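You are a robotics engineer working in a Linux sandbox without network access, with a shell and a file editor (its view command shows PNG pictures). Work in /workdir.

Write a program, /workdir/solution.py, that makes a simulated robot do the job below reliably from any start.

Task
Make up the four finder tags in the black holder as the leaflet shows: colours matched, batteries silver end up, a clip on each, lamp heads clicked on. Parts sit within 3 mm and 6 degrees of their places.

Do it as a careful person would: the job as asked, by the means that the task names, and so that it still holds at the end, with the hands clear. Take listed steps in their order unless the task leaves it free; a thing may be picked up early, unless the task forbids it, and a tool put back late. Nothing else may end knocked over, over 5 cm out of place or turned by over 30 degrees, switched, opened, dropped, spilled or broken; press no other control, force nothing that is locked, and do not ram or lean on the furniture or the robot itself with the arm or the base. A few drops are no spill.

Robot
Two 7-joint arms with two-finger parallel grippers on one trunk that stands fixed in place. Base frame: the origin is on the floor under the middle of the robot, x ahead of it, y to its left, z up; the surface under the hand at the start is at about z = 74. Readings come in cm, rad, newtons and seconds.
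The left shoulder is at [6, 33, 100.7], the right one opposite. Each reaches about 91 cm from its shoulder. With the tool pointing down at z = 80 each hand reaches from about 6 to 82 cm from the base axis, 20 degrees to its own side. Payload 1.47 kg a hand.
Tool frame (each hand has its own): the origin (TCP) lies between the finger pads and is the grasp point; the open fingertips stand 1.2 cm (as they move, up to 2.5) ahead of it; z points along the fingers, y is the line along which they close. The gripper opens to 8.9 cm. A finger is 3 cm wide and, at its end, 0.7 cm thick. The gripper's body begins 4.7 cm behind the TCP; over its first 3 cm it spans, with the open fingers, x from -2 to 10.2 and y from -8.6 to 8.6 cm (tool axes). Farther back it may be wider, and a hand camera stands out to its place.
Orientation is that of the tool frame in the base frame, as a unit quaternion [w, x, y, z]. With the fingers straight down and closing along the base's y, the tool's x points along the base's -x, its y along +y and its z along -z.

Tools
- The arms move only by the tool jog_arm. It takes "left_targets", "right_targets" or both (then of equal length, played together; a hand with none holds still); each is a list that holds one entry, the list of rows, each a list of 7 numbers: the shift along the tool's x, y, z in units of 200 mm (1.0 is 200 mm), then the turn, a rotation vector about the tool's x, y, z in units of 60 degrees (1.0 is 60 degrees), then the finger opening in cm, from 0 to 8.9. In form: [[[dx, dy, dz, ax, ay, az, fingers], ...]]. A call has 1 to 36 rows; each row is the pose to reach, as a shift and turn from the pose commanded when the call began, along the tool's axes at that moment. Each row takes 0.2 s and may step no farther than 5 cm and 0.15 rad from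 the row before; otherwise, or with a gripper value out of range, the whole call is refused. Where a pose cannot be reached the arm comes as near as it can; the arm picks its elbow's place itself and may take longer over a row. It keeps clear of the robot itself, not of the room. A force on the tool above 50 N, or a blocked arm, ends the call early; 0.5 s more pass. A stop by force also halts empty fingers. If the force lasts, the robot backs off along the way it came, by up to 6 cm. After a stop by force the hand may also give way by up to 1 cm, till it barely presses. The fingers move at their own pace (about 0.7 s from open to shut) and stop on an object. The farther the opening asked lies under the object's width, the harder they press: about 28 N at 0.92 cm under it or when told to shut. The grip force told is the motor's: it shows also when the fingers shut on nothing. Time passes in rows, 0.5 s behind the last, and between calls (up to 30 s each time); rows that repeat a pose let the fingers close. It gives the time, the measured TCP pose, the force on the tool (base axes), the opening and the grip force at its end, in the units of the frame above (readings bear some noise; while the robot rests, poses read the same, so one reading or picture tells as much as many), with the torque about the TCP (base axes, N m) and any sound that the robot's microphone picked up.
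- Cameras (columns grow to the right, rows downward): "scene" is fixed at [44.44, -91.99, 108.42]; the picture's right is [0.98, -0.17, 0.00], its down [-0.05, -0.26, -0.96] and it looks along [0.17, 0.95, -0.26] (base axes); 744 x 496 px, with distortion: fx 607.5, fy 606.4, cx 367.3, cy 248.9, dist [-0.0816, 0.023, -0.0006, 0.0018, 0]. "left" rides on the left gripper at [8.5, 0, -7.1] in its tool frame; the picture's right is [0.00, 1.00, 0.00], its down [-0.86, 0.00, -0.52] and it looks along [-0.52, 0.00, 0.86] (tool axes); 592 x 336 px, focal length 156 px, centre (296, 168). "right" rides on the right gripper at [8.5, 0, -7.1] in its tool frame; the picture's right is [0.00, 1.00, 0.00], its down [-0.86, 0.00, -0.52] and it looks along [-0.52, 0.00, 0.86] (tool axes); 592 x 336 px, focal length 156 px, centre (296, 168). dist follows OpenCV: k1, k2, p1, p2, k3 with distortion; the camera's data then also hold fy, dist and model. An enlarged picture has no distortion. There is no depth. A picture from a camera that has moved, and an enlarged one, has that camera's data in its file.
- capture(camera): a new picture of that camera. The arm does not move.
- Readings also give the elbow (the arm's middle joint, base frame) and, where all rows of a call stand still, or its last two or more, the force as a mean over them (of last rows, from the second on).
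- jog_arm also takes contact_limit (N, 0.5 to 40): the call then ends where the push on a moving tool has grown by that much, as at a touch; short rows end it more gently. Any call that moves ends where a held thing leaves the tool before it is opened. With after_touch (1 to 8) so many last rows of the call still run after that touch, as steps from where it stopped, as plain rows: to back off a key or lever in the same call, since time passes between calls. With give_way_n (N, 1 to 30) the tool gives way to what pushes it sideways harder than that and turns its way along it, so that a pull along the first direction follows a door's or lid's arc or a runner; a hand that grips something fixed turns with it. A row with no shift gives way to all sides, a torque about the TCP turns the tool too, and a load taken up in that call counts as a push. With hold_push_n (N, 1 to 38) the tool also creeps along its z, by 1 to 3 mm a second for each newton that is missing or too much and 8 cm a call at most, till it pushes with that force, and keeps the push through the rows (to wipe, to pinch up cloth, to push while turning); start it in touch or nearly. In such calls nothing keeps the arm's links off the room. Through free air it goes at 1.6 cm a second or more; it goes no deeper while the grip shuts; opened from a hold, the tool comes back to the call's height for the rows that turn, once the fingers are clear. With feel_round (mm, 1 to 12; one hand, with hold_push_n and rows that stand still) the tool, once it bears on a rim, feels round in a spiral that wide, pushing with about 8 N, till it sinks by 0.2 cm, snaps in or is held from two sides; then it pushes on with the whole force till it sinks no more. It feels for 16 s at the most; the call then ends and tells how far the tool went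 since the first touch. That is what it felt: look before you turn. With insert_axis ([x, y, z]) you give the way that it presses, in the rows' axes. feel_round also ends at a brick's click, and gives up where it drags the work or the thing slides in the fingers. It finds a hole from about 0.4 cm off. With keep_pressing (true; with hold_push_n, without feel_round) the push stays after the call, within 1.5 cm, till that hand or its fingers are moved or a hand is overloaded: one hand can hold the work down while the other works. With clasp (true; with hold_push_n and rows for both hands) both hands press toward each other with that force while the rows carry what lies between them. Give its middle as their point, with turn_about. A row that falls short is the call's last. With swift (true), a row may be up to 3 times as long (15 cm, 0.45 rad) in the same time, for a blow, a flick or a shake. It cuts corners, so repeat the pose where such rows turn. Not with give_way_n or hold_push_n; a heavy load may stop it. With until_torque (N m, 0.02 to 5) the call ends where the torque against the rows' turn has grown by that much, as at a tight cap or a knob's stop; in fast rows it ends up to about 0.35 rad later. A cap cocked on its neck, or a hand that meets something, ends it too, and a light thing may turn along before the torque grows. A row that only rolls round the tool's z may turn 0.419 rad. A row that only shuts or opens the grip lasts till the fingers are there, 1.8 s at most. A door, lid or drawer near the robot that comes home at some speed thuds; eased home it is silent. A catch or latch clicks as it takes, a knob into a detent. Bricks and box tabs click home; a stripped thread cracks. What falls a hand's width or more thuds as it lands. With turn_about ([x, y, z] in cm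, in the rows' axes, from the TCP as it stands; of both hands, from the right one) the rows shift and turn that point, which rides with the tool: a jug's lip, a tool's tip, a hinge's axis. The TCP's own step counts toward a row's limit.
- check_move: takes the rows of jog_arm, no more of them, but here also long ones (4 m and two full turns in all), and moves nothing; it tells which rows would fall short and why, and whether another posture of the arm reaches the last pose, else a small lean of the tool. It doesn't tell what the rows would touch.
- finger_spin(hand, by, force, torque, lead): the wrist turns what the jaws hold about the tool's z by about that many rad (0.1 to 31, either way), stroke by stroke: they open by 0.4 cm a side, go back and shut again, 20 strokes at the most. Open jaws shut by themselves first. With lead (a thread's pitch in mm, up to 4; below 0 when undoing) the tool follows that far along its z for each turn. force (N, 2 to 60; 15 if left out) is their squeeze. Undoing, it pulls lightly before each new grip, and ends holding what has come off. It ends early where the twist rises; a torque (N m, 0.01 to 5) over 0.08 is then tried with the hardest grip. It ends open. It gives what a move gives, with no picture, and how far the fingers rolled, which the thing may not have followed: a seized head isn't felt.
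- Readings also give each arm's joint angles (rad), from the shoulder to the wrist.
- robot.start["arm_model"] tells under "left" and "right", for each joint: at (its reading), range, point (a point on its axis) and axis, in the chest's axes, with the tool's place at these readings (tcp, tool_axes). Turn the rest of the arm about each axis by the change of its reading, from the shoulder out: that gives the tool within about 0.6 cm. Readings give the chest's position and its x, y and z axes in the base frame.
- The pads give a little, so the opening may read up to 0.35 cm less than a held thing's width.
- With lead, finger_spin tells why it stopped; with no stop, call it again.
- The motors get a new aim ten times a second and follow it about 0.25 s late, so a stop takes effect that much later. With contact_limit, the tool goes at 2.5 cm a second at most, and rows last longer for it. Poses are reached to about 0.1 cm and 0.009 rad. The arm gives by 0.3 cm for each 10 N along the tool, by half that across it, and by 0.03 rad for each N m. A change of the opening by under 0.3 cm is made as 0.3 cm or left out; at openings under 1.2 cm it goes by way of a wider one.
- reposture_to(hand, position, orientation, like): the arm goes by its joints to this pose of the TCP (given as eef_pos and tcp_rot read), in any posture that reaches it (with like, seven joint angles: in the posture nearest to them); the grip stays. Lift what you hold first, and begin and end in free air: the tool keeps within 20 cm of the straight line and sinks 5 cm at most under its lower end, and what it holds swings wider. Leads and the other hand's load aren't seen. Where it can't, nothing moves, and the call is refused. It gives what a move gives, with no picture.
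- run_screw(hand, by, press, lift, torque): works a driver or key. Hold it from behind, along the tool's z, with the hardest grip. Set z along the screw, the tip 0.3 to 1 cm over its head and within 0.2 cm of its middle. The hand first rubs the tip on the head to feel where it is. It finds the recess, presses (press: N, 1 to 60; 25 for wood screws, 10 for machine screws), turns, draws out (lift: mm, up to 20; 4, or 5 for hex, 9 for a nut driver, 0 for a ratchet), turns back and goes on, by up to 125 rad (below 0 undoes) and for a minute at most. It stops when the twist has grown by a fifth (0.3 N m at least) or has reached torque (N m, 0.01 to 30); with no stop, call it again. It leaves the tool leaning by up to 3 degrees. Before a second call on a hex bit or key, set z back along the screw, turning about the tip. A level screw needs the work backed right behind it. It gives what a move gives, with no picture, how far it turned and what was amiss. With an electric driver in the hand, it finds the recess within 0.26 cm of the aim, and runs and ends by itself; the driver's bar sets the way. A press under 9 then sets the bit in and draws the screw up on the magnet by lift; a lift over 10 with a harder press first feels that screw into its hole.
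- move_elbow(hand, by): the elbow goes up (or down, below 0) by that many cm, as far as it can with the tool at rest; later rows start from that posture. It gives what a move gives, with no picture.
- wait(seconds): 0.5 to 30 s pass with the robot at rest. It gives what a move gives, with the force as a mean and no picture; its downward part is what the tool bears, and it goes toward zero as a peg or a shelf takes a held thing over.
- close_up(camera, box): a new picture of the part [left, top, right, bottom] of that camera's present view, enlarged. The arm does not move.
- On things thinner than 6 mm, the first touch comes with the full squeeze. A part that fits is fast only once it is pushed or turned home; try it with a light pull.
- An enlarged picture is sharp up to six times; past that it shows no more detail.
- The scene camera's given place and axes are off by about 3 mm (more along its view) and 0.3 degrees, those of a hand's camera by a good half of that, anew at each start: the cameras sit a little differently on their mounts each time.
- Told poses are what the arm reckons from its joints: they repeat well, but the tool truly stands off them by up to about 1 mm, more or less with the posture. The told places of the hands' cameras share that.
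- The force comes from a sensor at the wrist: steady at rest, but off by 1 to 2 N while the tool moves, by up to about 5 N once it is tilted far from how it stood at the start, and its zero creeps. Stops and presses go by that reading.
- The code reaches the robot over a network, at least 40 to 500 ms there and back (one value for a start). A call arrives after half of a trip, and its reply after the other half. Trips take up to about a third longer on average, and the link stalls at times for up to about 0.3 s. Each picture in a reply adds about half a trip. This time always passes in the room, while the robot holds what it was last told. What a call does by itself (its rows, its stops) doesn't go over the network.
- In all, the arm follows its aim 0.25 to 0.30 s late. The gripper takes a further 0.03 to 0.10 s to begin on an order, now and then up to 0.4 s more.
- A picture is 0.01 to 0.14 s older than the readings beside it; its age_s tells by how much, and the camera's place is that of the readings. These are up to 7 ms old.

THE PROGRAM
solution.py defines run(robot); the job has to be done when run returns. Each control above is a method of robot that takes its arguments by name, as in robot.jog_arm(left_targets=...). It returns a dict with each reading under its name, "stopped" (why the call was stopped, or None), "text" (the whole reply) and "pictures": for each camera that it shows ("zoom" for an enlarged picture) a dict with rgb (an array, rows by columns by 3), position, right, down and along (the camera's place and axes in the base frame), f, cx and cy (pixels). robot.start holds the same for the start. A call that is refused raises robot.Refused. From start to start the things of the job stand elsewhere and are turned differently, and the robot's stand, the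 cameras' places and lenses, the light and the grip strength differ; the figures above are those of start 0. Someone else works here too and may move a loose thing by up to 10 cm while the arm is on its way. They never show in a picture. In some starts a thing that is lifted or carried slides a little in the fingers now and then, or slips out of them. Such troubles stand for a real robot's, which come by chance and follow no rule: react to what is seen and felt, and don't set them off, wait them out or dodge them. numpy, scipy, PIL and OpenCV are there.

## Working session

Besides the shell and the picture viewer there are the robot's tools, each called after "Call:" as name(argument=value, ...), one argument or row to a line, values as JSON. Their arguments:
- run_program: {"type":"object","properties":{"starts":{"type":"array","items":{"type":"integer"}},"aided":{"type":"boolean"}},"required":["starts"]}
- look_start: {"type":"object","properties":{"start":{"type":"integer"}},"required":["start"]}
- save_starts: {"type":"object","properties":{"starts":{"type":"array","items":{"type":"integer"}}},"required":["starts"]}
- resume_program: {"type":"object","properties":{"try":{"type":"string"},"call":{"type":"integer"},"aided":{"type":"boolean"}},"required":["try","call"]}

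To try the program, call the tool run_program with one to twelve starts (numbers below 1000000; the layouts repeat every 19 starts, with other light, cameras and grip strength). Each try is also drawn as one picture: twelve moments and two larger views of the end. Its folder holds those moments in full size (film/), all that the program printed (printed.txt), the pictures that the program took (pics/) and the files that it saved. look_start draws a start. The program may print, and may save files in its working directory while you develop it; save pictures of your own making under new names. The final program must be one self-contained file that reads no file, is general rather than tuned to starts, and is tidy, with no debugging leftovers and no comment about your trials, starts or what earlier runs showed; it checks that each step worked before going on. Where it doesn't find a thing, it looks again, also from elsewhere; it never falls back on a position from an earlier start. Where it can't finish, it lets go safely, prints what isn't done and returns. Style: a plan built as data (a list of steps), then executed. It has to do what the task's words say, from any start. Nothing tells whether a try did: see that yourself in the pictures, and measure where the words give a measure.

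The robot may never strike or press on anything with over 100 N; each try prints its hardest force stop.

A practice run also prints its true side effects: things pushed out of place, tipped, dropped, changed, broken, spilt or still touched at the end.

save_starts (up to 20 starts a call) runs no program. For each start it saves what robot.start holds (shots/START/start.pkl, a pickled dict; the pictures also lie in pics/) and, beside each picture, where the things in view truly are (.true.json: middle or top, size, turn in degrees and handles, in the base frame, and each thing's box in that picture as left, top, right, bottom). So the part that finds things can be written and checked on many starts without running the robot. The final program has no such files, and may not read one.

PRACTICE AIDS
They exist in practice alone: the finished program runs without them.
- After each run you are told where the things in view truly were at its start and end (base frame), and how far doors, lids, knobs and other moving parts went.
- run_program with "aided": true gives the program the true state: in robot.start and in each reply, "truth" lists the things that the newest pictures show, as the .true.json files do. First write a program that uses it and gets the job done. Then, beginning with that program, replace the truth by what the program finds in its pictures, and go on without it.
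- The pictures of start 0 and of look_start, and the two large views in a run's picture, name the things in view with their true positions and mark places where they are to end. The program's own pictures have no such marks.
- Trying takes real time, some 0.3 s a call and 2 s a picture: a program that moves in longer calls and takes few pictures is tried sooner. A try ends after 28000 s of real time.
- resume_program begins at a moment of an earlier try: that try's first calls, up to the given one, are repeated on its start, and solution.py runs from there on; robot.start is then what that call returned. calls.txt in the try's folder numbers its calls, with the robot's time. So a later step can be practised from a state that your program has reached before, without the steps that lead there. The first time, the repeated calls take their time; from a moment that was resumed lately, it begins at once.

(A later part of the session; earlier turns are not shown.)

```bash
cd /workdir && cat src/d_vision.py src/e_arm.py
```

```text
# ---------------------------------------------------------------- pictures

PAINTS = ("table", "grey", "dark", "wood") + COLOURS
HUES = {"wood": (0.14, -0.15), "red": (0.82, 0.05), "yellow": (0.11, -0.9), "green": (-0.62, -0.33),
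        "blue": (-0.4, 0.6)}
USUAL_TINT = np.array([0.03, -0.11])
Fit = namedtuple("Fit", "at support count")


def log_colours(rgb, blur):
    """Red over green, blue over green and brightness, all as logarithms."""
    logs = np.log(cv2.GaussianBlur(rgb.astype(np.float32), (0, 0), blur) + 8)
    return logs[..., 0] - logs[..., 1], logs[..., 2] - logs[..., 1], logs.mean(axis=2)


def paint_values(paint, other):
    """What each paint in a picture says for this one; grey and dark pass for each other in shade and sheen."""
    values = {"table": -1, **({"grey": 0.3, "dark": 0.5} if paint in ("grey", "dark") else {}), paint: 1}
    return np.array([values.get(name, other) for name in PAINTS], np.float32)


def disc(radius, cell):
    return cv2.getStructuringElement(cv2.MORPH_ELLIPSE, (2 * int(round(radius / cell)) + 1,) * 2)


def in_the_way(eye, middle, radius, things):
    """The things that may hide something from an eye."""
    distance = np.linalg.norm(middle - eye)
    line = (middle - eye) / distance
    offsets = [thing.middle - eye for thing in things]
    return [thing for thing, offset in zip(things, offsets)
            if np.linalg.norm(offset - np.clip(offset @ line, 0, distance) * line) < radius + thing.shape.radius]


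def unhidden(eye, points, things):
    distance = np.linalg.norm(points - eye, axis=1)
    rays = (points - eye) / distance[:, None]
    seen = np.ones(len(points), bool)
    for thing in things:
        seen &= thing.shape.hit(apply(inverse(thing.at), eye), rays @ thing.at[:3, :3]) > distance - 0.15
    return seen


class View:
    """A picture from a hand's camera, with the poses of the camera and the tool."""

    def __init__(self, picture, mount, opening, tint):
        axes = np.column_stack([picture[name] for name in ("right", "down", "along")])
        self.tool = pose(picture["position"], Rotation.from_matrix(axes).as_matrix()) @ inverse(MOUNT)
        self.camera = self.tool @ mount
        self.eye = self.camera[:3, 3]
        self.rgb, self.focal = picture["rgb"], picture["f"]
        self.centre = np.array([picture["cx"], picture["cy"]]) - 0.5
        self.size = np.array(self.rgb.shape[1::-1])
        self.opening, self.tint = opening, tint
        self.hand = Thing("hand", hand_shape(round(opening, 1)), at=self.tool)
        self.layers = {}

    def project(self, points):
        local = (np.asarray(points) - self.eye) @ self.camera[:3, :3]
        depth = np.maximum(local[..., 2:], 0.3)
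        return local[..., :2] / depth * self.focal + self.centre, depth[..., 0]

    def shows(self, pixels, border=3):
        return np.all((pixels > border) & (pixels < self.size - 1 - border), axis=-1)

    def scale(self, point):
        """Pixels to the cm at a point."""
        return self.focal / float(self.project(point)[1])

    def cover(self, thing, grow=0):
        """The pixels that a thing covers."""
        mask = np.zeros(self.rgb.shape[:2], np.uint8)
        for solid in thing.shape.solids:
            pixels, depth = self.project(apply(thing.at, solid.corners()))
            if depth.min() > 0.3:
                cv2.fillConvexPoly(mask, cv2.convexHull(np.round(pixels).astype(np.int32)), 1)
        return cv2.dilate(mask, np.ones((2 * grow + 1,) * 2, np.uint8)) > 0

    def blind(self):
        return self.cover(self.hand, grow=2)

    def tint_at(self, points):
        """The commonest bright colour at these points of the table."""
        pixels = self.project(points)[0]
        x, y = pixels[self.shows(pixels)].astype(int).T
        red, blue, level = (layer[y, x] for layer in log_colours(self.rgb, 2.0))
        colours = np.column_stack([red, blue])[level > np.log(80)]
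        tint = np.median(colours, axis=0) if len(colours) else USUAL_TINT
        for radius in (0.1, 0.06, 0.04):
            near = colours[np.linalg.norm(colours - tint, axis=1) < radius]
            tint = np.median(near, axis=0) if len(near) else tint
        return tint

    def paints(self):
        """The paint of each pixel, as an index into PAINTS."""
        red, blue, level = log_colours(self.rgb, 0.6 + self.focal / 700)
        red, blue = red - self.tint[0], blue - self.tint[1]
        bare = level[(np.hypot(red, blue) < 0.04) & (level > np.log(70))]
        shade = level - (np.percentile(bare, 70) if len(bare) > 2000 else np.log(150))
        paints = np.where(blue - 0.4 * red > 0.045, PAINTS.index("grey"), PAINTS.index("table"))
        paints[shade < np.where(paints == PAINTS.index("grey"), -0.55, -0.9)] = PAINTS.index("dark")
        best = np.zeros_like(red)
        for name, hue in HUES.items():
            strength = np.hypot(*hue)
            along = (red * hue[0] + blue * hue[1]) / strength
            match = along / (np.hypot(red, blue) + 1e-6)
            found = (along > 0.5 * strength) & (match > 0.85) & (match > best)
            if name == "wood":
                found &= shade > -1.1
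            paints[found], best[found] = PAINTS.index(name), match[found]
        return paints.astype(np.uint8)

    def evidence(self, paint, known=()):
        """For each pixel: 1 where it has this paint, -1 on the bare table, near 0 on other things."""
        image = paint_values(paint, -0.25)[self.paints]
        for thing in known:
            own = [PAINTS.index(thing.paint(name)) for name, _ in thing.shape.probes]
            if np.any(paint_values(paint, 0)[own] > 0):
                grow = int(0.1 * min(self.scale(thing.middle), 100)) + 1
                image[self.cover(thing, grow) & np.isin(self.paints, own)] = -0.1
        image[self.blind] = 0
        return image

    def plan(self, image, corner, cell, counts):
        """An image laid onto a level grid that begins at a corner; rows run along y."""
        lens = np.array([[self.focal, 0, self.centre[0]], [0, self.focal, self.centre[1]], [0, 0, 1]])
        matrix = lens @ self.camera[:3, :3].T @ np.column_stack([cell * EX, cell * EY, corner - self.eye])
        return cv2.warpPerspective(image, matrix, tuple(map(int, counts[:2])),
                                   flags=cv2.INTER_LINEAR | cv2.WARP_INVERSE_MAP)

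    def layer(self, level):
        """Brightness and colour, blurred for edges of a given coarseness, and the grain of their slopes."""
        if level not in self.layers:
            r, g, b = cv2.split(cv2.GaussianBlur(self.rgb.astype(np.float32), (0, 0), 0.7 * 2 ** level))
            layer = np.dstack([(r + g + b) / 3, 1.2 * (r - g), 1.2 * (b - (r + g) / 2)])
            step = 2 ** level
            grain = np.median(np.linalg.norm(layer[::4, step:] - layer[::4, :-step], axis=2))
            self.layers[level] = layer, grain
        return self.layers[level]

    def edges_near(self, pixels, normals, doubt):
        """Offsets along the normals at which edges lie, and how clear each one is (0 to 1)."""
        level = int(np.clip(np.log2(doubt / 2.5), 0, 2))
        layer, grain = self.layer(level)
        step = 0.5 * 2 ** level
        count = int(2.5 * doubt / step) + 5
        offsets = np.arange(-count, count + 1) * step
        profile = 0
        for aside in (-3, 0, 3):
            spots = pixels[:, None] + offsets[:, None] * normals[:, None] \
                + aside * step * (normals[:, ::-1] * (1, -1))[:, None]
            profile = profile + cv2.remap(layer, spots.astype(np.float32), None, cv2.INTER_CUBIC,
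                                          borderMode=cv2.BORDER_REPLICATE) / 3
        slope = np.linalg.norm(profile[:, 2:] - profile[:, :-2], axis=2)
        a, b, c = slope[:, :-2], slope[:, 1:-1], slope[:, 2:]
        clear = np.clip((b - 1.5 * grain) / (3 * grain + 4), 0, 1) * ((b > a) & (b >= c))
        return offsets[2:-2] + np.clip(0.5 * (a - c) / np.minimum(a - 2 * b + c, -1e-6), -1, 1) * step, clear


# ---------------------------------------------------------------- fitting a shape to edges

def edge_equations(view, shape, at, base, pivot, hiders, doubt):
    """How the shape's edges move in a picture with its pose, and where edges lie near them."""
    placed = base @ at
    points, directions = shape.edges(apply(inverse(placed), view.eye))
    points, directions = apply(placed, points), directions @ placed[:3, :3].T
    pixels, depth = view.project(points)
    seen = view.shows(pixels) & unhidden(view.eye, points, hiders)
    if seen.sum() < 4:
        return None
    points, directions, pixels, depth = points[seen], directions[seen], pixels[seen], depth[seen]
    along = view.project(points + 0.01 * directions)[0] - pixels
    normals = unit(along[:, ::-1] * (1, -1))
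    outward = np.sum(normals * (pixels - view.centre), axis=1) / view.focal
    slope = np.column_stack([normals, -outward]) * (view.focal / depth)[:, None]
    pull = slope @ view.camera[:3, :3].T @ base[:3, :3]
    jacobian = np.hstack([pull, np.cross(apply(inverse(base), points) - pivot, pull)])
    share = np.minimum(np.linalg.norm(along, axis=1) * 100 * shape.spacing / 4, 1)
    return (jacobian, slope[:, :2], share) + view.edges_near(pixels, normals, doubt)


def fit(shapes, views, start, spread, reach, others, held=False, pivot=None):
    """Move a shape (one for each view) from start till its edges lie on those in the pictures.

    The pose is in the tool's frame if held.  spread is how far it is expected to be off start,
    along and about that frame's axes; reach is how far edges are looked for at first.
    The hand and the others may hide it; with others None nothing does.
    """
    bases = [view.tool if held else np.eye(4) for view in views]
    middle = apply(start, shapes[0].middle)
    pivot = middle if pivot is None else pivot
    hiders = [[] if others is None else
              in_the_way(view.eye, apply(base, middle), shapes[0].radius + reach, others) + [view.hand]
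              for view, base in zip(views, bases)]
    scales = [view.scale(apply(base, middle)) for view, base in zip(views, bases)]
    slack = 0.04 if len(views) > 1 and not held else 1e-4
    prior = 1 / np.r_[spread, np.full(2 * len(views), slack)] ** 2
    state, at, support, count = np.zeros(len(prior)), start, 0.0, 0.0
    rounds = int(np.log(max(reach * max(scales) / 1.2, 1)) / np.log(1.6)) + 3
    for k in range(rounds):
        blocks = []
        for i, view in enumerate(views):
            doubt = max(reach * scales[i] / 1.6 ** k, 1.2)
            found = edge_equations(view, shapes[i], at, bases[i], pivot + state[:3], hiders[i], doubt)
            if found:
                jacobian = np.zeros((len(found[0]), len(state)))
                jacobian[:, :6], jacobian[:, 6 + 2 * i:8 + 2 * i] = found[:2]
                blocks.append((jacobian, doubt) + found[2:])
        if not blocks:
            return Fit(start, 0.0, 0.0)
        linear = np.r_[state[:6], np.zeros(len(state) - 6)]
        for _ in range(4):
            normal, right, support, count = np.diag(prior), -prior * linear, 0.0, 0.0
            for jacobian, doubt, share, offsets, clear in blocks:
                misses = offsets - (jacobian @ (state - linear))[:, None]
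                votes = clear * np.exp(-0.5 * (misses / doubt) ** 2)
                best = np.arange(len(votes)), votes.argmax(axis=1)
                weight = share * votes[best] / (1 + (misses[best] / (0.6 * doubt)) ** 2) / doubt ** 2
                normal = normal + jacobian.T @ (jacobian * weight[:, None])
                right = right + jacobian.T @ (weight * offsets[best])
                support, count = support + share @ votes[best], count + share.sum()
            state = linear + np.linalg.solve(normal, right)
        at = shifted(turned_about(start, pivot, state[3:6]), state[:3])
    return Fit(at, support / count, count)


# ---------------------------------------------------------------- searching for a thing

ON_TABLE = (1, 1, 0.08, 0.02, 0.02, 0.5)
ANYHOW = (1, 1, 0.6, 0.4, 0.4, 0.5)
CLEAR_FIT, FAIR_FIT = 0.75, 0.55


def paint_volume(views, paint, known, corner, cell, counts, widest):
    """The mean evidence for a paint over the views, on a grid (z, y, x); wider patches don't count."""
    total, weight = np.zeros((2, *counts[::-1]), np.float32)
    for view in views:
        image = np.dstack([view.evidence(paint, known), ~view.blind]).astype(np.float32)
        for k in range(counts[2]):
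            evidence, seen = cv2.split(view.plan(image, corner + k * cell * EZ, cell, counts))
            if widest:
                patches = cv2.morphologyEx((evidence > 0).astype(np.uint8), cv2.MORPH_OPEN, disc(widest / 2, cell))
                evidence[(cv2.dilate(patches, disc(0.7, cell)) > 0) & (evidence > 0)] = -0.25
            total[k] += evidence
            weight[k] += seen
    return total / np.maximum(weight, min(len(views), 1.4))


def candidates(thing, views, rests, low, high, cell, known, peaks=1, widest=None):
    """Poses at which the thing's paints fit best: rests, shifted by anything from low to high."""
    shape = thing.shape
    groups = [(thing.paint(name), points, False) for name, points in shape.probes] \
        + [(thing.paint(name), points, True) for name, points in shape.margins]
    cells = [np.round(np.array([apply(rest, points) for rest in rests]) / cell).astype(int) for _, points, _ in groups]
    first = np.min([c.min(axis=(0, 1)) for c in cells], axis=0)
    last = np.max([c.max(axis=(0, 1)) for c in cells], axis=0)
    span = np.round((high - low) / cell).astype(int) + 1
    volumes = {paint: paint_volume(views, paint, known, low + first * cell, cell, span + last - first, widest)
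               for paint in {group[0] for group in groups}}
    inner, outer = (sum(len(points) for _, points, flag in groups if flag == margin) for margin in (False, True))
    windows = [np.lib.stride_tricks.sliding_window_view(
        np.maximum(volumes[paint], 0) * (-0.7 / outer) if margin else volumes[paint] / inner, span[::-1])
        for paint, _, margin in groups]
    found = []
    for i, rest in enumerate(rests):
        scores = sum(window[tuple((c[i] - first).T[::-1])].sum(axis=0) for window, c in zip(windows, cells))
        for _ in range(peaks):
            z, y, x = np.unravel_index(scores.argmax(), scores.shape)
            if scores[z, y, x] < 0.05:
                break
            found.append((float(scores[z, y, x]), shifted(rest, low + cell * np.array([x, y, z]))))
            clear = int(2.5 / cell)
            scores[:, max(y - clear, 0):y + clear, max(x - clear, 0):x + clear] = -1
    return sorted(found, key=lambda item: -item[0])


def agreement(thing, poses, views, known):
    """How well the paints in the pictures fit the thing at a pose (one for each view): up to 1."""
    inside, outside = [], [0.0]
    for at, view in zip(poses, views):
        hiders = in_the_way(view.eye, apply(at, thing.shape.middle), thing.shape.radius + 1, known) + [view.hand]
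        itself = Thing(thing.name, thing.shape, at=at)
        for groups, values in ((thing.shape.probes, inside), (thing.shape.margins, outside)):
            for name, points in groups:
                points = apply(at, points)
                pixels = view.project(points)[0]
                seen = view.shows(pixels) & unhidden(view.eye, points, hiders)
                x, y = np.round(pixels[seen]).astype(int).T
                said = paint_values(thing.paint(name), 0)[view.paints[y, x]]
                if values is outside:
                    beyond = points[seen] + 5 * unit(points[seen] - view.eye)
                    said = said[unhidden(view.eye, beyond, [itself] + hiders)] == 1
                values += list(said)
    return (np.sum(inside) / (len(inside) + 4) - 0.7 * np.mean(outside)), len(inside)


def same_pose(shape, a, b, distance, angle):
    """Whether two poses look alike, given the shape's symmetry."""
    turned = gap(a, b)[1] if shape is CLIP else angle_between(a[:3, 2], b[:3, 2])
    return np.linalg.norm(apply(a, shape.middle) - apply(b, shape.middle)) < distance and turned < angle


def judge(thing, views, start, spread, reach, known, held=False, pivot=None):
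    """Fit a thing from start; returns the quality of the fit (0 to 1) and the pose."""
    found = fit([thing.shape] * len(views), views, start, spread, reach, known, held, pivot)
    poses = [view.tool @ found.at if held else found.at for view in views]
    paints = agreement(thing, poses, views, known)[0]
    thing.last = (found.support, paints, found.count)  #dev
    return float(np.sqrt(found.support * found.count / (found.count + 3) * max(paints, 0))), found.at


def search(thing, views, rests, low, high, cell, spread, known, tries=6):
    """The quality and the pose of a thing's best fit in a region."""
    best, tried = (0.0, None), []
    for score, at in candidates(thing, views, rests, np.array(low), np.array(high), cell, known):
        if len(tried) == tries or score < 0.4 * best[0]:
            break
        if not any(same_pose(thing.shape, at, other, 1.0, 25 * DEG) for other in tried):
            tried.append(at)
            result = judge(thing, views, at, spread, cell, known)
            if DEV.get("verbose"): note("     try", score, result[0], np.array(thing.last), result[1])  #dev
            best = max(best, result, key=lambda item: item[0])
    return best


def all_rests(shape, table, step):
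    return [shifted(at, table * EZ) for rest in RESTS[shape] for at in headings(shape, rest, step)]


def all_leanings(shape, table):
    """Poses in every orientation, with the lowest point on the table."""
    heights = np.linspace(-1, 1, 92)[1:-1]
    downs = [np.sqrt(1 - z * z) * heading(2.4 * k) + z * EZ for k, z in enumerate(heights)]
    if shape is not CLIP:
        downs = [(-np.sin(angle), 0, np.cos(angle)) for angle in np.arange(0, 181, 15) * DEG]
    return [shifted(at, table * EZ) for down in downs for at in headings(shape, resting(shape, down), 20 * DEG)]


def pin_down(thing, views, spot, table, known, radius=1.8):
    """The quality and pose of a part near a spot, however it lies."""
    low, high = np.r_[spot[:2] - radius, 0], np.r_[spot[:2] + radius, 0]
    views = [view for view in views if view.shows(view.project(np.r_[spot[:2], table + 1.5])[0], -10)]
    if not views:
        return 0.0, None
    best = search(thing, views, all_rests(thing.shape, table, 15 * DEG), low, high, 0.2, ON_TABLE, known, tries=4)
    if best[0] < CLEAR_FIT:
        quality, at = search(thing, views, all_leanings(thing.shape, table), low, high + 2.7 * EZ, 0.3, ANYHOW, known)
        best = max(best, (quality - 0.03, at), key=lambda item: item[0])
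    return best


def spots_of(thing, views, low, high, table, known):
    """Places in a region where a part may lie, the likeliest first."""
    spots = []
    for _, at in candidates(thing, views, all_rests(thing.shape, table, 30 * DEG),
                            np.r_[low[:2], 0], np.r_[high[:2], 0], 0.35, known, peaks=12, widest=4.5):
        spot = apply(at, thing.shape.middle)
        if all(np.linalg.norm((spot - other)[:2]) > 2.2 for other in spots):
            spots.append(spot)
    return spots


# ---------------------------------------------------------------- the arms

class Trouble(Exception):
    """A step did not go as planned."""


class FellShort(Trouble):
    """An arm did not reach a pose from the posture that it was in."""


class Chain:
    """An arm's joints, to foresee its posture at a tool pose."""

    def __init__(self, start, side):
        model = start["arm_model"][side]
        chest = pose(start["chest position"], np.transpose(start["chest axes"]))
        self.zero = np.array(model["at"])
        self.points = apply(chest, model["point"])
        self.axes = unit(np.array(model["axis"]) @ chest[:3, :3].T)
        self.tool = chest @ pose(model["tcp"], Rotation.from_matrix(np.transpose(model["tool_axes"])).as_matrix())

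    def forward(self, joints):
        """Tool poses, and points and axes of the joints, for rows of joint angles."""
        moved = np.tile(np.eye(4), (len(joints), 1, 1))
        points, axes = [], []
        for point, axis, angles in zip(self.points, self.axes, (joints - self.zero).T):
            points.append(moved[:, :3, :3] @ point + moved[:, :3, 3])
            axes.append(moved[:, :3, :3] @ axis)
            moved[:, :3, :3] = moved[:, :3, :3] @ Rotation.from_rotvec(np.outer(angles, axis)).as_matrix()
            moved[:, :3, 3] = points[-1] - moved[:, :3, :3] @ point
        return moved @ self.tool, np.stack(points, axis=1), np.stack(axes, axis=1)

    def solve(self, targets):
        """Elbow-up joint angles for tool poses, and how awkward each posture is (inf: out of reach)."""
        wrists = targets[:, :3, 3] - 24 * targets[:, :3, 2] - self.points[0]
        joints = np.tile([0, 0.3, 0, 1.8, 0, 1.3, 0], (len(targets), 1))
        joints[:, 0] = np.arctan2(wrists[:, 1], wrists[:, 0]) * np.sign(self.axes[0, 2])
        freedom = np.array([1, 1, 0.15, 1, 1, 1, 1])
        for k in range(24):
            tools, points, axes = self.forward(joints)
            turns = turn_vector(targets[:, :3, :3] @ tools[:, :3, :3].transpose(0, 2, 1))
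            if k < 2:
                joints[:, 6] += np.sum(turns * axes[:, 6], axis=1)
                continue
            error = np.hstack([(targets[:, :3, 3] - tools[:, :3, 3]) / 30, turns])
            rates = np.concatenate([np.cross(axes, tools[:, None, :3, 3] - points) / 30, axes], axis=2)
            rates = rates * freedom[:, None]
            normal = rates.transpose(0, 2, 1) @ rates + 2e-3 * np.eye(6)
            steps = (rates @ np.linalg.solve(normal, error[..., None]))[..., 0] * freedom
            joints += steps / np.maximum(np.abs(steps).max(axis=1, keepdims=True) / 0.3, 1)
        joints[:, 6] = (joints[:, 6] + np.pi) % (2 * np.pi) - np.pi
        margins = np.column_stack([joints[:, 3] - 0.75, 2.95 - joints[:, 3], 2.75 - np.abs(joints[:, 6]),
                                   joints[:, 5] - 0.15, 2.9 - joints[:, 5], 2.2 - np.abs(joints[:, 4])])
        cost = np.sum(np.clip(1 - margins / 0.4, 0, None) ** 2, axis=1) + 0.05 * joints[:, 6] ** 2
        reached = (np.linalg.norm(error, axis=1) < 0.01) & (margins.min(axis=1) > 0)
        return joints, np.where(reached, cost, np.inf)


class Arm:
    """One arm with its gripper and camera."""

    def __init__(self, robot, side):
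        self.robot, self.side = robot, side
        self.chain = Chain(robot.start, side)
        self.width = WIDEST
        self.mount, self.calibrated = MOUNT, False
        self.tint = USUAL_TINT
        self.offset = np.zeros(3)
        self.read(robot.start)
        self.first_view = View(robot.start["pictures"][side], MOUNT, self.opening, self.tint)
        self.offset = apply(inverse(self.tool), self.first_view.tool[:3, 3])
        self.read(robot.start)

    def read(self, reply):
        reading = {key[len(self.side) + 1:]: value for key, value in reply.items() if key.startswith(self.side)}
        turned = Rotation.from_quat(np.roll(reading["tcp_rot"], -1)).as_matrix()
        self.tool = pose(reading["eef_pos"], turned) @ pose(self.offset)
        self.joints = np.array(reading["joint angles"])
        self.opening = reading["opening"]
        self.force = np.array(reading.get("mean force", reading["contact_force"]))
        self.stopped, self.text = reply["stopped"], reply["text"]

    def rows(self, poses):
        steps = [inverse(self.tool) @ target for target in poses]
        return [[[*map(float, step[:3, 3] / 20), *map(float, turn_vector(step[:3, :3]) / (60 * DEG)),
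                  float(self.width)] for step in steps]]

    def follow(self, poses, **options):
        """Play poses as rows; returns why the arm stopped early, or None."""
        while poses:
            count = next((k for k, target in enumerate(poses[:36]) if gap(self.tool, target)[1] > 2.4), 36)
            self.read(self.robot.jog_arm(**{self.side + "_targets": self.rows(poses[:count])}, **options))
            if self.stopped or (poses[count:] and gap(self.tool, poses[count - 1])[0] > 1):
                return self.stopped or "it fell short"
            poses = poses[count:]
        return None

    def line(self, waypoints, pace):
        return self.line_from(self.tool, waypoints, pace)

    @staticmethod
    def line_from(start, waypoints, pace):
        """Poses from start through waypoints, at most pace cm apart."""
        stops = [start, *waypoints]
        gaps = np.array([gap(a, b) for a, b in zip(stops, stops[1:])])
        ends = np.cumsum(np.maximum(gaps[:, 0] / pace, gaps[:, 1] / min(0.11, pace / 10)) + 1e-6)
        poses = []
        for way in np.linspace(0, ends[-1], int(ends[-1]) + 2)[1:]:
            k = min(np.searchsorted(ends, way), len(ends) - 1)
            begun = ends[k - 1] if k else 0
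            poses.append(between(stops[k], stops[k + 1], (way - begun) / (ends[k] - begun)))
        return poses

    def go(self, *waypoints, pace=3.0, loosely=False):
        """Move through waypoints in free air; loosely means that it may end short of the last."""
        stopped = self.follow(self.line(waypoints, pace) + [waypoints[-1]])
        distance, angle = gap(self.tool, waypoints[-1])
        if self.stopped:
            raise Trouble(f"the {self.side} arm was stopped: {stopped}")
        if not loosely and (distance > 0.4 or angle > 2 * DEG):
            raise FellShort(f"the {self.side} arm fell short")

    def set_fingers(self, width):
        self.width = float(np.clip(width, 0, WIDEST))
        self.follow([self.tool] * 2)

    def reposture(self, target):
        joints = self.chain.solve(target[None])[0][0]
        told = target @ pose(-self.offset)
        self.read(self.robot.reposture_to(
            hand=self.side, position=told[:3, 3].tolist(), like=joints.tolist(),
            orientation=np.roll(Rotation.from_matrix(told[:3, :3]).as_quat(), 1).tolist()))

    def view(self, points=None):
        """A picture: the whole view, or one enlarged as far as it still holds the points."""
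        if points is None:
            picture = self.robot.capture(camera=self.side)["pictures"][self.side]
        else:
            wide = self.first_view
            pixels = wide.project(apply(wide.camera @ inverse(self.tool @ self.mount), points))[0]
            low, high = np.clip(pixels.min(axis=0), 0, wide.size), np.clip(pixels.max(axis=0), 0, wide.size)
            half = wide.size / 2 * np.clip(np.max((high - low) / wide.size), 1 / 6, 0.9)
            middle = np.clip((low + high) / 2, half, wide.size - half)
            box = np.r_[middle - half, middle + half].tolist()
            picture = self.robot.close_up(camera=self.side, box=box)["pictures"]["zoom"]
        view = View(picture, self.mount, self.opening, self.tint)
        keep(view, picture, self)  #dev
        return view

    def calibrate(self):
        """Find how the camera truly sits on the hand, from where it sees the fingertips."""
        views = []
        for width, sides in ((WIDEST, [(-1,), (1,)]), (2.4, [(-1, 1)])):
            self.set_fingers(width)
            for both in sides:
                tips = lattice([-2, 2], np.outer(both, width / 2 + np.array([-0.5, 1.3])).ravel(),
                               tip_reach(width) + np.array([-1.6, 0.4]))
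                views.append(self.view(apply(self.tool, tips)))
        found = fit([finger_marks(view.opening) for view in views], views, np.eye(4),
                    (0.2,) * 3 + (0.003,) * 3, 0.2, None, held=True, pivot=MOUNT[:3, 3])
        note("calibrate", self.side, found.at[:3, 3], turn_vector(found.at[:3, :3]), found.support)  #dev
        if found.support > 0.5:
            self.mount, self.calibrated = inverse(found.at) @ self.mount, True
```

```bash
cd /workdir && cat src/f_planner.py src/g_bench.py
```

```text
# ---------------------------------------------------------------- room to move

CELL = 0.1
ROOMS = (0.1, 0.22, 0.4, 0.7)
ROOM_COSTS = np.array([np.inf, 3.0, 1.2, 0.3, 0.0])


class Ground:
    """The table as seen from above: where it is bare, and how high other people's things may stand."""

    def __init__(self, holder):
        self.level = holder.at[2, 3]
        self.corner = holder.at[:3, 3] - (45, 55, 0)
        self.counts, self.charted = (800, 1200), False
        self.bare = np.zeros(self.counts[::-1], bool)
        self.clutter = np.zeros(self.counts[::-1], np.float32)

    def cells(self, points):
        index = np.round((points[..., :2] - self.corner[:2]) / CELL).astype(np.int32)
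        return np.clip(index[..., 1], 0, self.counts[1] - 1), np.clip(index[..., 0], 0, self.counts[0] - 1)

    def raster(self, things):
        heights = np.zeros_like(self.clutter)
        for thing in things:
            points = thing.points
            np.maximum.at(heights, self.cells(points), points[:, 2] - self.level)
        return heights

    def chart(self, views, things):
        """Pale clutter may slope up as the leaflet does; any other is taken as a tall box too."""
        seen, bare, pale = (np.zeros_like(self.clutter) for _ in range(3))
        for view in views:
            clear = ~view.blind & ~np.any([view.cover(thing, 1) for thing in things], axis=0)
            for total, image in ((seen, clear), (bare, clear & (view.paints == PAINTS.index("table"))),
                                 (pale, clear & (view.paints == PAINTS.index("grey")))):
                total += view.plan(image.astype(np.float32), self.corner, CELL, self.counts)
        under = cv2.dilate(self.raster(things), disc(0.8, CELL)) > 0
        self.bare = (bare > 0.45 * np.maximum(seen, 1)) | under
        top = cv2.morphologyEx(self.bare.astype(np.uint8), cv2.MORPH_OPEN, disc(1.5, CELL))
        top = cv2.morphologyEx(top, cv2.MORPH_CLOSE, disc(2.0, CELL))
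        labels = cv2.connectedComponents(top)[1]
        top = labels == labels[self.cells(things[0].middle)]
        self.bare &= top
        boxes = cv2.morphologyEx((~top & (seen > 0.5) & (pale + bare < 0.3 * seen)).astype(np.uint8),
                                 cv2.MORPH_OPEN, disc(1.2, CELL))
        inside = cv2.distanceTransform((~top).astype(np.uint8), cv2.DIST_L2, 5) * CELL
        self.clutter = np.maximum(np.minimum(1.5 * inside, 22), 8.5 * boxes).astype(np.float32)
        self.clutter[:, :np.flatnonzero(top.sum(axis=0) > 200)[0] + 10] = 0
        self.charted = True


class Terrain:
    """The heights of all things on the table, widened by several margins."""

    def __init__(self, ground, things):
        self.ground = ground
        heights = ground.raster(things)
        widened = [cv2.dilate(heights, disc(room, CELL)) for room in ROOMS]
        self.layers = [np.where(layer > 0, layer + room, 0.16 + 0.12 * room) for layer, room in zip(widened, ROOMS)]
        self.wide = np.maximum(cv2.dilate(widened[-1], disc(0.8, CELL)), cv2.dilate(ground.clutter, disc(0.5, CELL)))

    def placed(self, tools, points):
        world = points @ tools[:, :3, :3].transpose(0, 2, 1).astype(np.float32) + tools[:, None, :3, 3]
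        return self.ground.cells(world), world[..., 2] - self.ground.level

    def cost(self, tools, points):
        """How cramped it is for points of the tool's frame to come straight down to each tool pose."""
        costs = []
        for k in range(0, len(tools), 100):
            cells, heights = self.placed(tools[k:k + 100], points)
            room = np.sum([np.all(heights > layer[cells], axis=1) for layer in self.layers], axis=0)
            into = np.max(self.ground.clutter[cells] - heights, axis=1)
            costs.append(ROOM_COSTS[room] + np.where(into > 0, 10 + 3 * into, np.clip(into + 1.5, 0, None) ** 2))
        return np.concatenate(costs)

    def lift(self, tools, points):
        """By how much each tool pose must rise to pass well over everything."""
        cells, heights = self.placed(tools, points)
        return np.max(self.wide[cells] - heights, axis=1) + 1.2


# ---------------------------------------------------------------- grips

Grip = namedtuple("Grip", "part width cost")
Kind = namedtuple("Kind", "name shape grips entry push")
Move = namedtuple("Move", "cost arm part tool grip slack goals")
SLACKS = {0.9: 0.0, 0.45: 1.2}


def grip_at(lean, spin, anchor, across, depth, width):
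    """The part's pose in the tool's frame, when its anchor lies between the pads, depth behind the tips.

    At lean 0 the tool points down the part's axis; a positive lean turns the camera toward its top.
    """
    rotation = turn(EZ * spin) @ frame(-EZ, -EX) @ turn(EY * lean)
    return inverse(pose(anchor - rotation @ (across, 0, tip_reach(width) - depth), rotation))


def bite(part, width, line):
    """How much of a contact line lies well on the pads."""
    points = apply(part, np.linspace(*line, 41))
    behind = tip_reach(width) - points[:, 2]
    on_pads = (np.abs(points[:, 0]) < PAD_HALF_WIDTH - 0.12) & (behind > 0.25) & (behind < PAD_LENGTH)
    return on_pads.mean() * np.linalg.norm(line[1] - line[0])


def lean_cost(lean):
    """Aiming is surest where the camera looks nearly down the part's axis."""
    return float(np.clip(abs(lean - 45 * DEG) / (45 * DEG) - 0.4, 0, 1.5) ** 2)


def round_grips(width, ends, heights, depths, least, enough):
    grips = []
    for lean, height, depth in itertools.product(np.arange(-170, 181, 10) * DEG, heights, depths):
        part = grip_at(lean, 0, height * EZ, 0, depth, width)
        held = bite(part, width, np.outer(ends, EZ))
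        if held >= least:
            grips.append(Grip(part, width, 2 * max(1 - held / enough, 0) + lean_cost(lean)))
    return grips


def clip_grips():
    grips = []
    for spin in np.array([0, 15, 30, 55, 90, 125, 150, 165, 180, -165, -150, -125, -90, -55, -30, -15]) * DEG:
        closing = heading(spin + 90 * DEG)
        extent = CLIP.points @ closing
        width, anchor = np.ptp(extent), RING_HEIGHT / 2 * EZ + closing * (extent.max() + extent.min()) / 2
        askew = {0: 0, 3: 0.2, 5: 0.6, 8: 2.0, 10: 1.0}[round(10 * abs(np.sin(spin)))]
        for lean, (across, depth) in itertools.product(
                np.arange(-168, 181, 15) * DEG, [(0, 0.6), (0, 0.85), (0.7, 0.7), (-0.7, 0.7), (0, 1.1)]):
            part = grip_at(lean, spin, anchor, across, depth, width)
            grips.append(Grip(part, round(width, 2), askew + lean_cost(lean) + abs(depth - 0.85) + abs(across)))
    return grips


def end_grips(length):
    """Grips from end to end, to free a lying part that has no room at its sides."""
    rotation = np.column_stack([-EY, EZ, -EX])
    return [Grip(inverse(pose(length / 2 * EZ - rotation @ (across, 0, tip_reach(length) - 0.7), rotation)), length, 4)
            for across in (-0.7, 0, 0.7)]


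BARRELS = Kind("barrel", BARREL, round_grips(2.18, (0.1, BARREL_SHOULDER), (2.5, 3.3, 4.0, 4.6), (0.4, 0.8, 1.2),
                                             1.2, 2.0), HOLDER_TOP - HOLE_FLOOR, 5)
BATTERIES = Kind("battery", BATTERY, round_grips(1.0, (0, 4.25), (2.2, 3.4, 3.8, 4.2), (0.3, 0.55, 0.8),
                                                 0.6, 1.2), 2.2, 4)
CLIPS = Kind("clip", CLIP, clip_grips(), 2.6, 4)
HEADS = Kind("lamp head", HEAD, round_grips(2.55, (0, 3.39), (1.5, 2.0, 2.5, 3.0), (0.2, 0.45, 0.7, 1.0), 1.3, 2.4)
             + end_grips(HEAD_TOP), BARREL_TOP - BARREL_SHOULDER - RING_HEIGHT, 30)
KINDS = {kind.shape: kind for kind in (BARRELS, BATTERIES, CLIPS, HEADS)}


def spun(shape, at, step=15):
    """The poses that a part of this shape looks the same in."""
    if shape is CLIP:
        return at[None]
    at = pose(at[:3, 3], frame(at[:3, 2], EZ if abs(at[2, 2]) < 0.9 else EX))
    return np.array([at @ pose(rotation=turn(EZ * angle)) for angle in np.arange(0, 360, step) * DEG])


def slant_cost(tools):
    """Tools are best kept near upright, with the fingers closing level."""
    tilt, roll = np.arccos(np.clip(-tools[:, 2, 2], -1, 1)), np.abs(np.arcsin(np.clip(tools[:, 2, 1], -1, 1)))
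    return np.where((tilt < 82 * DEG) & (roll < 32 * DEG), 0.5 * (tilt / (50 * DEG)) ** 3 + (roll / (12 * DEG)) ** 2,
                    np.inf)


def pick_options(part, terrain, arms):
    """The ways to take a part, as moves that have no goals yet; the cheapest first."""
    grips = KINDS[part.shape].grips
    poses = spun(part.shape, part.at)
    tools = (poses[None] @ np.array([inverse(grip.part) for grip in grips])[:, None]).reshape(-1, 4, 4)
    which = np.repeat(np.arange(len(grips)), len(poses))
    slant = slant_cost(tools)
    costs = slant + np.array([grip.cost for grip in grips])[which]
    widths = np.array([grip.width for grip in grips])[which]
    tips = tools[:, 2, 3] + tools[:, 2, 2] * tip_reach(widths) - 1.6 * np.abs(tools[:, 2, 0])
    usable = np.flatnonzero((slant < 4.5) & (tips > terrain.ground.level + 0.17))
    usable = usable[np.argsort(costs[usable])[:900]]
    cramped, slacks = np.full(len(tools), np.inf), np.zeros(len(tools))
    for width, (slack, extra) in itertools.product(set(widths[usable]), SLACKS.items()):
        some = usable[(widths[usable] == width) & (cramped[usable] > extra)]
        if len(some):
            cost = terrain.cost(tools[some], hand_points(round(width + slack, 1))) + extra
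            slacks[some] = np.where(cost < cramped[some], slack, slacks[some])
            cramped[some] = np.minimum(cost, cramped[some])
    usable = usable[np.isfinite(cramped[usable])]
    moves = {}
    for arm, extra in arms.items() if len(usable) else ():
        raised = tools[usable] + pose(5 * EZ) - np.eye(4)
        totals = costs[usable] + cramped[usable] + arm.chain.solve(raised)[1] + extra
        for i, total in sorted(zip(usable, totals), key=lambda item: item[1]):
            if np.isfinite(total):
                moves.setdefault((arm, which[i]), Move(total, arm, part, tools[i], grips[which[i]], slacks[i], None))
    return sorted(moves.values(), key=lambda move: move.cost)


def best_setting(arm, held, width, goals, terrain):
    """Cost and index of the goal pose to which an arm brings a part best, held as it is."""
    tools = goals @ inverse(held)
    costs = slant_cost(tools)
    for stage in (lambda some: arm.chain.solve(some + pose(3 * EZ) - np.eye(4))[1],
                  lambda some: terrain.cost(some, hand_points(round(width + 0.8, 1))),
                  lambda some: 0.3 * terrain.cost(some, hand_points(round(width, 1)))):
        usable = np.isfinite(costs)
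        if usable.any():
            costs[usable] += stage(tools[usable])
    return float(costs.min()), int(costs.argmin())


def best_move(options, goals, terrain, limit=np.inf):
    """The cheapest of the options, counting in what it costs to bring the part to one of the goals."""
    best, barred = None, set()
    for move in options:
        if move.cost >= limit:
            break
        key = move.arm, tuple(np.round(move.grip.part[:3, :3], 2).ravel())
        tools = goals @ inverse(move.grip.part)
        if key in barred or move.cost + slant_cost(tools).min() >= limit:
            continue
        cost = move.cost + best_setting(move.arm, move.grip.part, move.grip.width, goals, terrain)[0]
        if cost < limit:
            best, limit = move._replace(cost=cost, goals=goals), cost
        elif not np.isfinite(cost) and not np.isfinite(move.arm.chain.solve(tools)[1] + slant_cost(tools)).any():
            barred.add(key)
    return best


# ---------------------------------------------------------------- knowing the table and moving over it

SURVEY_SPOTS = ((0, 26), (-16, 26), (0, 3), (-16, 3), (-16, -20), (0, -20))
Load = namedtuple("Load", "part at width")


def box_round(point, radius):
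    return point + radius * lattice(*[(-1, 1)] * 3) * 0.8


class Bench:
    """The two arms, and what is known of the things on the table."""

    def __init__(self, robot):
        self.robot = robot
        self.arms = [Arm(robot, side) for side in ("left", "right")]
        self.arm = self.load = self.ground = None
        self.holder, self.rack = Thing("holder", HOLDER), Thing("battery rack", RACK)
        self.fixtures = [self.holder, self.rack, Thing("peg board", PEG_BOARD)]
        self.parts = [Thing(f"{colour} {kind.name}", kind.shape, colour)
                      for kind in (BARRELS, HEADS) for colour in COLOURS]
        self.parts += [Thing(kind.name, kind.shape) for kind in (BATTERIES, CLIPS) for _ in COLOURS]

    def things(self, *without):
        return [thing for thing in self.fixtures + self.parts if thing.at is not None and thing not in without]

    def terrain(self, *without):
        return Terrain(self.ground, self.things(*without))

    def lose(self, part):
        note("lost", part.name)  #dev
        if part.at is not None:
            part.last_seen = part.middle
        part.at, part.sure, part.tag = None, False, None

    # ---- moving

    def park(self, arm):
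        side = 1 if arm.side == "left" else -1
        arm.reposture(pose((25, 55 * side, 102), frame(-EZ)))

    def rise(self):
        """Straight up, till the hand may swing about freely."""
        arm = self.arm
        lift = max(self.terrain().lift(arm.tool[None], self.carried())[0] + 6,
                   self.ground.level + 16 - apply(arm.tool, self.carried())[:, 2].min())
        if lift > 0.5:
            arm.go(shifted(arm.tool, lift * EZ), pace=4.0, loosely=True)

    def use(self, arm):
        """Only one arm is over the table at a time."""
        if arm is not self.arm:
            if self.arm:
                self.rise()
                self.park(self.arm)
            self.arm = arm

    def carried(self):
        """Points on the hand and on what it holds, in the tool's frame."""
        points = hand_points(round(max(self.arm.opening, self.arm.width), 1))
        return np.vstack([points, apply(self.load.at, self.load.part.shape.points)]) if self.load else points

    def travel(self, target):
        """Up, across at the lowest safe height, and down to the target."""
        arm, points = self.arm, self.carried()
        joints = arm.chain.solve(np.array([arm.tool, shifted(target, 3 * EZ)]))[0]
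        distance, angle = gap(arm.tool, target)
        swing = np.abs(joints[1] - joints[0])
        count = int(max(distance / 2.5, swing.max() / 0.15)) + 2
        shares = np.linspace(0, 1, count)
        route = arm.chain.forward(joints[0] + np.outer(shares, joints[1] - joints[0]))[0]
        for k, share in enumerate(shares):
            straight = between(arm.tool, target, share)
            route[k] = straight if swing[6] < 1.5 or k in (0, count - 1) else pose(straight[:3, 3], route[k, :3, :3])
        level = np.max(route[:, 2, 3] + self.terrain().lift(route, points))
        askew = abs(arm.joints[2]) > 0.5 or swing[0] > 0.45 or abs(joints[1, 6]) > 2.2
        if askew and not self.load and distance > 3:
            self.swing_to(target, level)
            return
        route[:, 2, 3] = np.maximum(route[:, 2, 3], level)
        try:
            arm.go(*route, target, pace=2.5 if self.load else 4.0)
        except FellShort:
            self.swing_to(target, level)

    def swing_to(self, target, level):
        """Get to the target in the usual posture, by way of free air."""
        self.rise()
        low = apply(target, self.carried())[:, 2].min()
        lift = max(level + 5 - target[2, 3], self.ground.level + 16 - low, 0)
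        for back in (0, 4, 8, 12):
            above = shifted(target, lift * EZ - back * unit((target[:3, 3] - self.arm.chain.points[0]) * (1, 1, 0)))
            if np.isfinite(self.arm.chain.solve(above[None])[1][0]):
                break
        self.arm.reposture(above)
        self.arm.go(shifted(target, max(level - target[2, 3], 0) * EZ), target, pace=4.0)

    # ---- looking

    def viewpoint(self, point, distance, slants, target=None, unlike=None):
        """An arm and its tool pose for a look at a point, from a direction unlike a given one."""
        lines = [np.sin(slant) * heading(angle) - np.cos(slant) * EZ for slant in np.array(slants) * DEG
                 for angle in (np.arange(0, 360, 30) * DEG if slant else [0])]
        others = self.things(target)
        tools, costs = [], []
        for line in lines:
            eye = point - distance * line
            cost = 2 * abs(angle_between(line, -EZ) - slants[0] * DEG)
            if target:
                hiders = in_the_way(eye, point, target.shape.radius, others)
                cost += 6 * (1 - unhidden(eye, target.points[::23], hiders).mean())
            if unlike is not None:
                cost += 8 * max(40 * DEG - angle_between(line, unlike), 0)
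            for roll, lean in itertools.product(np.arange(-90, 91, 30) * DEG, (8 * DEG, 24 * DEG)):
                rotation = frame(line, heading(roll)) @ turn(EY * lean)
                tools.append(pose(eye - rotation @ MOUNT[:3, 3], rotation))
                costs.append(cost + 0.8 * abs(roll) + 0.5 * lean)
        tools, costs = np.array(tools), np.array(costs)
        points = hand_points(WIDEST)[::3]
        costs += slant_cost(tools) + 20 * np.maximum(self.terrain().lift(tools, points), 0)
        costs += 20 * np.maximum(self.ground.level + 7.5 - tools[:, 2, 3] - 2.5 * tools[:, 2, 2], 0)
        totals = np.array([costs + arm.chain.solve(tools)[1] + 1.5 * (arm is not self.arm) for arm in self.arms])
        side, best = np.unravel_index(totals.argmin(), totals.shape)
        if totals[side, best] > 25:
            raise Trouble("there is no place to look from")
        return self.arms[side], tools[best]

    def look_from(self, arm, tool):
        self.use(arm)
        self.travel(tool)
        if not arm.calibrated:
            arm.calibrate()
            arm.tint = arm.view().tint_at(apply(self.holder.at, lattice(np.arange(-20, 4, 0.5), range(-20, 21), [0])))

    def look_down(self, point, size):
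        """A view of a stretch of the table from high above."""
        self.look_from(*self.viewpoint(point, 30, (0, 12, 24)))
        return self.arm.view(point + lattice([-size[0], size[0]], [-size[1], size[1]], [0]))

    def close_views(self, point, radius, target=None, slants=(25, 12, 38, 0)):
        """Two enlarged views of a place, from different sides."""
        views = []
        for _ in range(2):
            unlike = unit(point - views[0].eye) if views else None
            self.look_from(*self.viewpoint(point, 19.5, slants, target, unlike))
            views.append(self.arm.view(box_round(point, radius)))
        return views

    def inspect(self, part):
        """Look closely at how a loose part lies; returns whether it is there."""
        spot = part.middle
        views = self.close_views(spot, part.shape.radius + 1.5, part)
        quality, at = pin_down(part, views, spot, self.ground.level, self.things(part))
        note("inspect", part.name, quality, at)  #dev
        if quality > FAIR_FIT:
            part.at, part.sure = at, True
        else:
            self.lose(part)
        return part.at is not None

    def find(self, part, views, low, high):
        """Search a region for a part, and look closely where the views leave a doubt."""
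        known, level, found = self.things(), self.ground.level, []
        for spot in spots_of(part, views, low, high, level, known):
            if self.ground.clutter[self.ground.cells(spot)] < 2 and len(found) < 7:
                found.append(pin_down(part, views, spot, level, known))
                if found[-1][0] > CLEAR_FIT:
                    break
        note("find", part.name, np.array([q for q, _ in found]))  #dev
        for quality, at in sorted(found, key=lambda item: -item[0])[:3]:
            if quality > 0.35 and part.at is None:
                part.at = at
                if quality < 0.68:
                    self.inspect(part)

    def find_holder(self):
        level = START_LEVEL
        low, high = (25, -55, level), (95, 55, level)
        rests = headings(HOLDER, np.eye(4), 5 * DEG)
        views = [arm.first_view for arm in self.arms]
        for arm, y in zip(self.arms[::-1] * 2 + [None], (-5, 10, -30, 35, None)):
            quality, at = search(self.holder, views, rests, low, high, 0.6, (1, 1, 0.3, 0.01, 0.01, 0.5), [])
            note("holder", quality, at)  #dev
            if quality > FAIR_FIT:
                self.holder.at = pose(np.r_[at[:2, 3], level], frame(EZ, at[:3, 0]))
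                return
            if arm:
                arm.reposture(pose((45, y, level + 28), frame(-EZ) @ turn(EY * 25 * DEG)))
                views = [arm.view()]
                self.park(arm)
        raise Trouble("the holder is not to be seen")

    def survey(self):
        """Look over the whole table; keep what still lies as known, and search for the rest."""
        spots = apply(self.holder.at, [(x, y, 0) for x, y in SURVEY_SPOTS])
        views, wide = [], []
        for spot, (x, _) in zip(spots, SURVEY_SPOTS):
            views.append(self.look_down(spot, (14, 25)))
            if x == 0 and not self.ground.charted:
                wide.append(self.arm.view())
        low, high = spots.min(axis=0) - (14, 14, 0), spots.max(axis=0) + (16, 22, 0)
        if not self.ground.charted:
            self.find_fixtures(views, low, high)
            self.ground.chart(views + wide, self.things())
        for part in self.parts:
            if part.at is not None and not part.tag and self.is_gone(part, views):
                self.lose(part)
        self.find_racked_batteries(views)
        for part in self.parts:
            if part.at is None:
                self.find(part, views, low, high)
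        if wide:
            self.ground.chart(views + wide, self.things())

    def find_fixtures(self, views, low, high):
        self.holder.at = judge(self.holder, views, self.holder.at, (1, 1, 0.5, 0.001, 0.001, 0.5), 0.4, [])[1]
        self.ground = Ground(self.holder)
        low[2] = high[2] = self.ground.level
        for fixture in self.fixtures[1:]:
            quality, at = search(fixture, views, headings(fixture.shape, np.eye(4), 5 * DEG)[:36], low, high, 0.5,
                                 (1, 1, 0.05, 0.002, 0.002, 0.5), self.things(), tries=3)
            note(fixture.name, quality, at)  #dev
            fixture.at = at if quality > FAIR_FIT else None

    def find_racked_batteries(self, views):
        for y in ROW_PLACES if self.rack.at is not None else ():
            place = self.rack.at @ pose((0, y, RACK_FLOOR))
            batteries = [part for part in self.parts if part.shape is BATTERY]
            missing = [part for part in batteries if part.at is None]
            if missing and all(part.at is None or gap(part.at, place)[0] > 1 for part in batteries):
                flipped = place @ pose(BATTERY_TOP * EZ, turn(EX * np.pi))
                quality, at = max((judge(missing[0], views, start, (0.1, 0.1, 0.05, 0.04, 0.04, 1), 0.15, self.things())
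                                   for start in (place, flipped)), key=lambda item: item[0])
                note("racked", quality, at)  #dev
                missing[0].at = at if quality > 0.4 else None

    def is_gone(self, part, views):
        """Whether the views show something else where a part should be."""
        views = [view for view in views if view.scale(part.middle) > 6]
        paints, count = agreement(part, [part.at] * len(views), views, self.things(part))
        if count > 12 and paints < 0.3: note("  weak", part.name, paints, count)  #dev
        return count > 12 and paints < (0.1 if part.colour else -0.25)

    def review(self):
        """Check in a wide view that the loose parts round the hand still lie where they did."""
        view = self.arm.view()
        gone = [part for part in self.parts if part.at is not None and not part.tag and self.is_gone(part, [view])]
        for part in gone:
            self.lose(part)
        if gone:
            raise Trouble(f"the {gone[0].name} has been moved")

    def find_lost(self):
        """Look for the parts that have gone, first round where they were and then everywhere."""
        for part in self.parts:
            if part.at is None and part.last_seen is not None:
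                spot, part.last_seen = np.r_[part.last_seen[:2], self.ground.level], None
                views = [self.look_down(spot + shift, (15, 22)) for shift in ((-3, -7, 0), (-3, 7, 0))]
                for other in self.parts:
                    if other.at is not None and not other.tag and self.is_gone(other, views):
                        self.lose(other)
                self.find_racked_batteries(views)
                if part.at is None:
                    self.find(part, views, spot - (15, 20, 0), spot + (15, 20, 0))
                if part.at is None:
                    self.survey()
```

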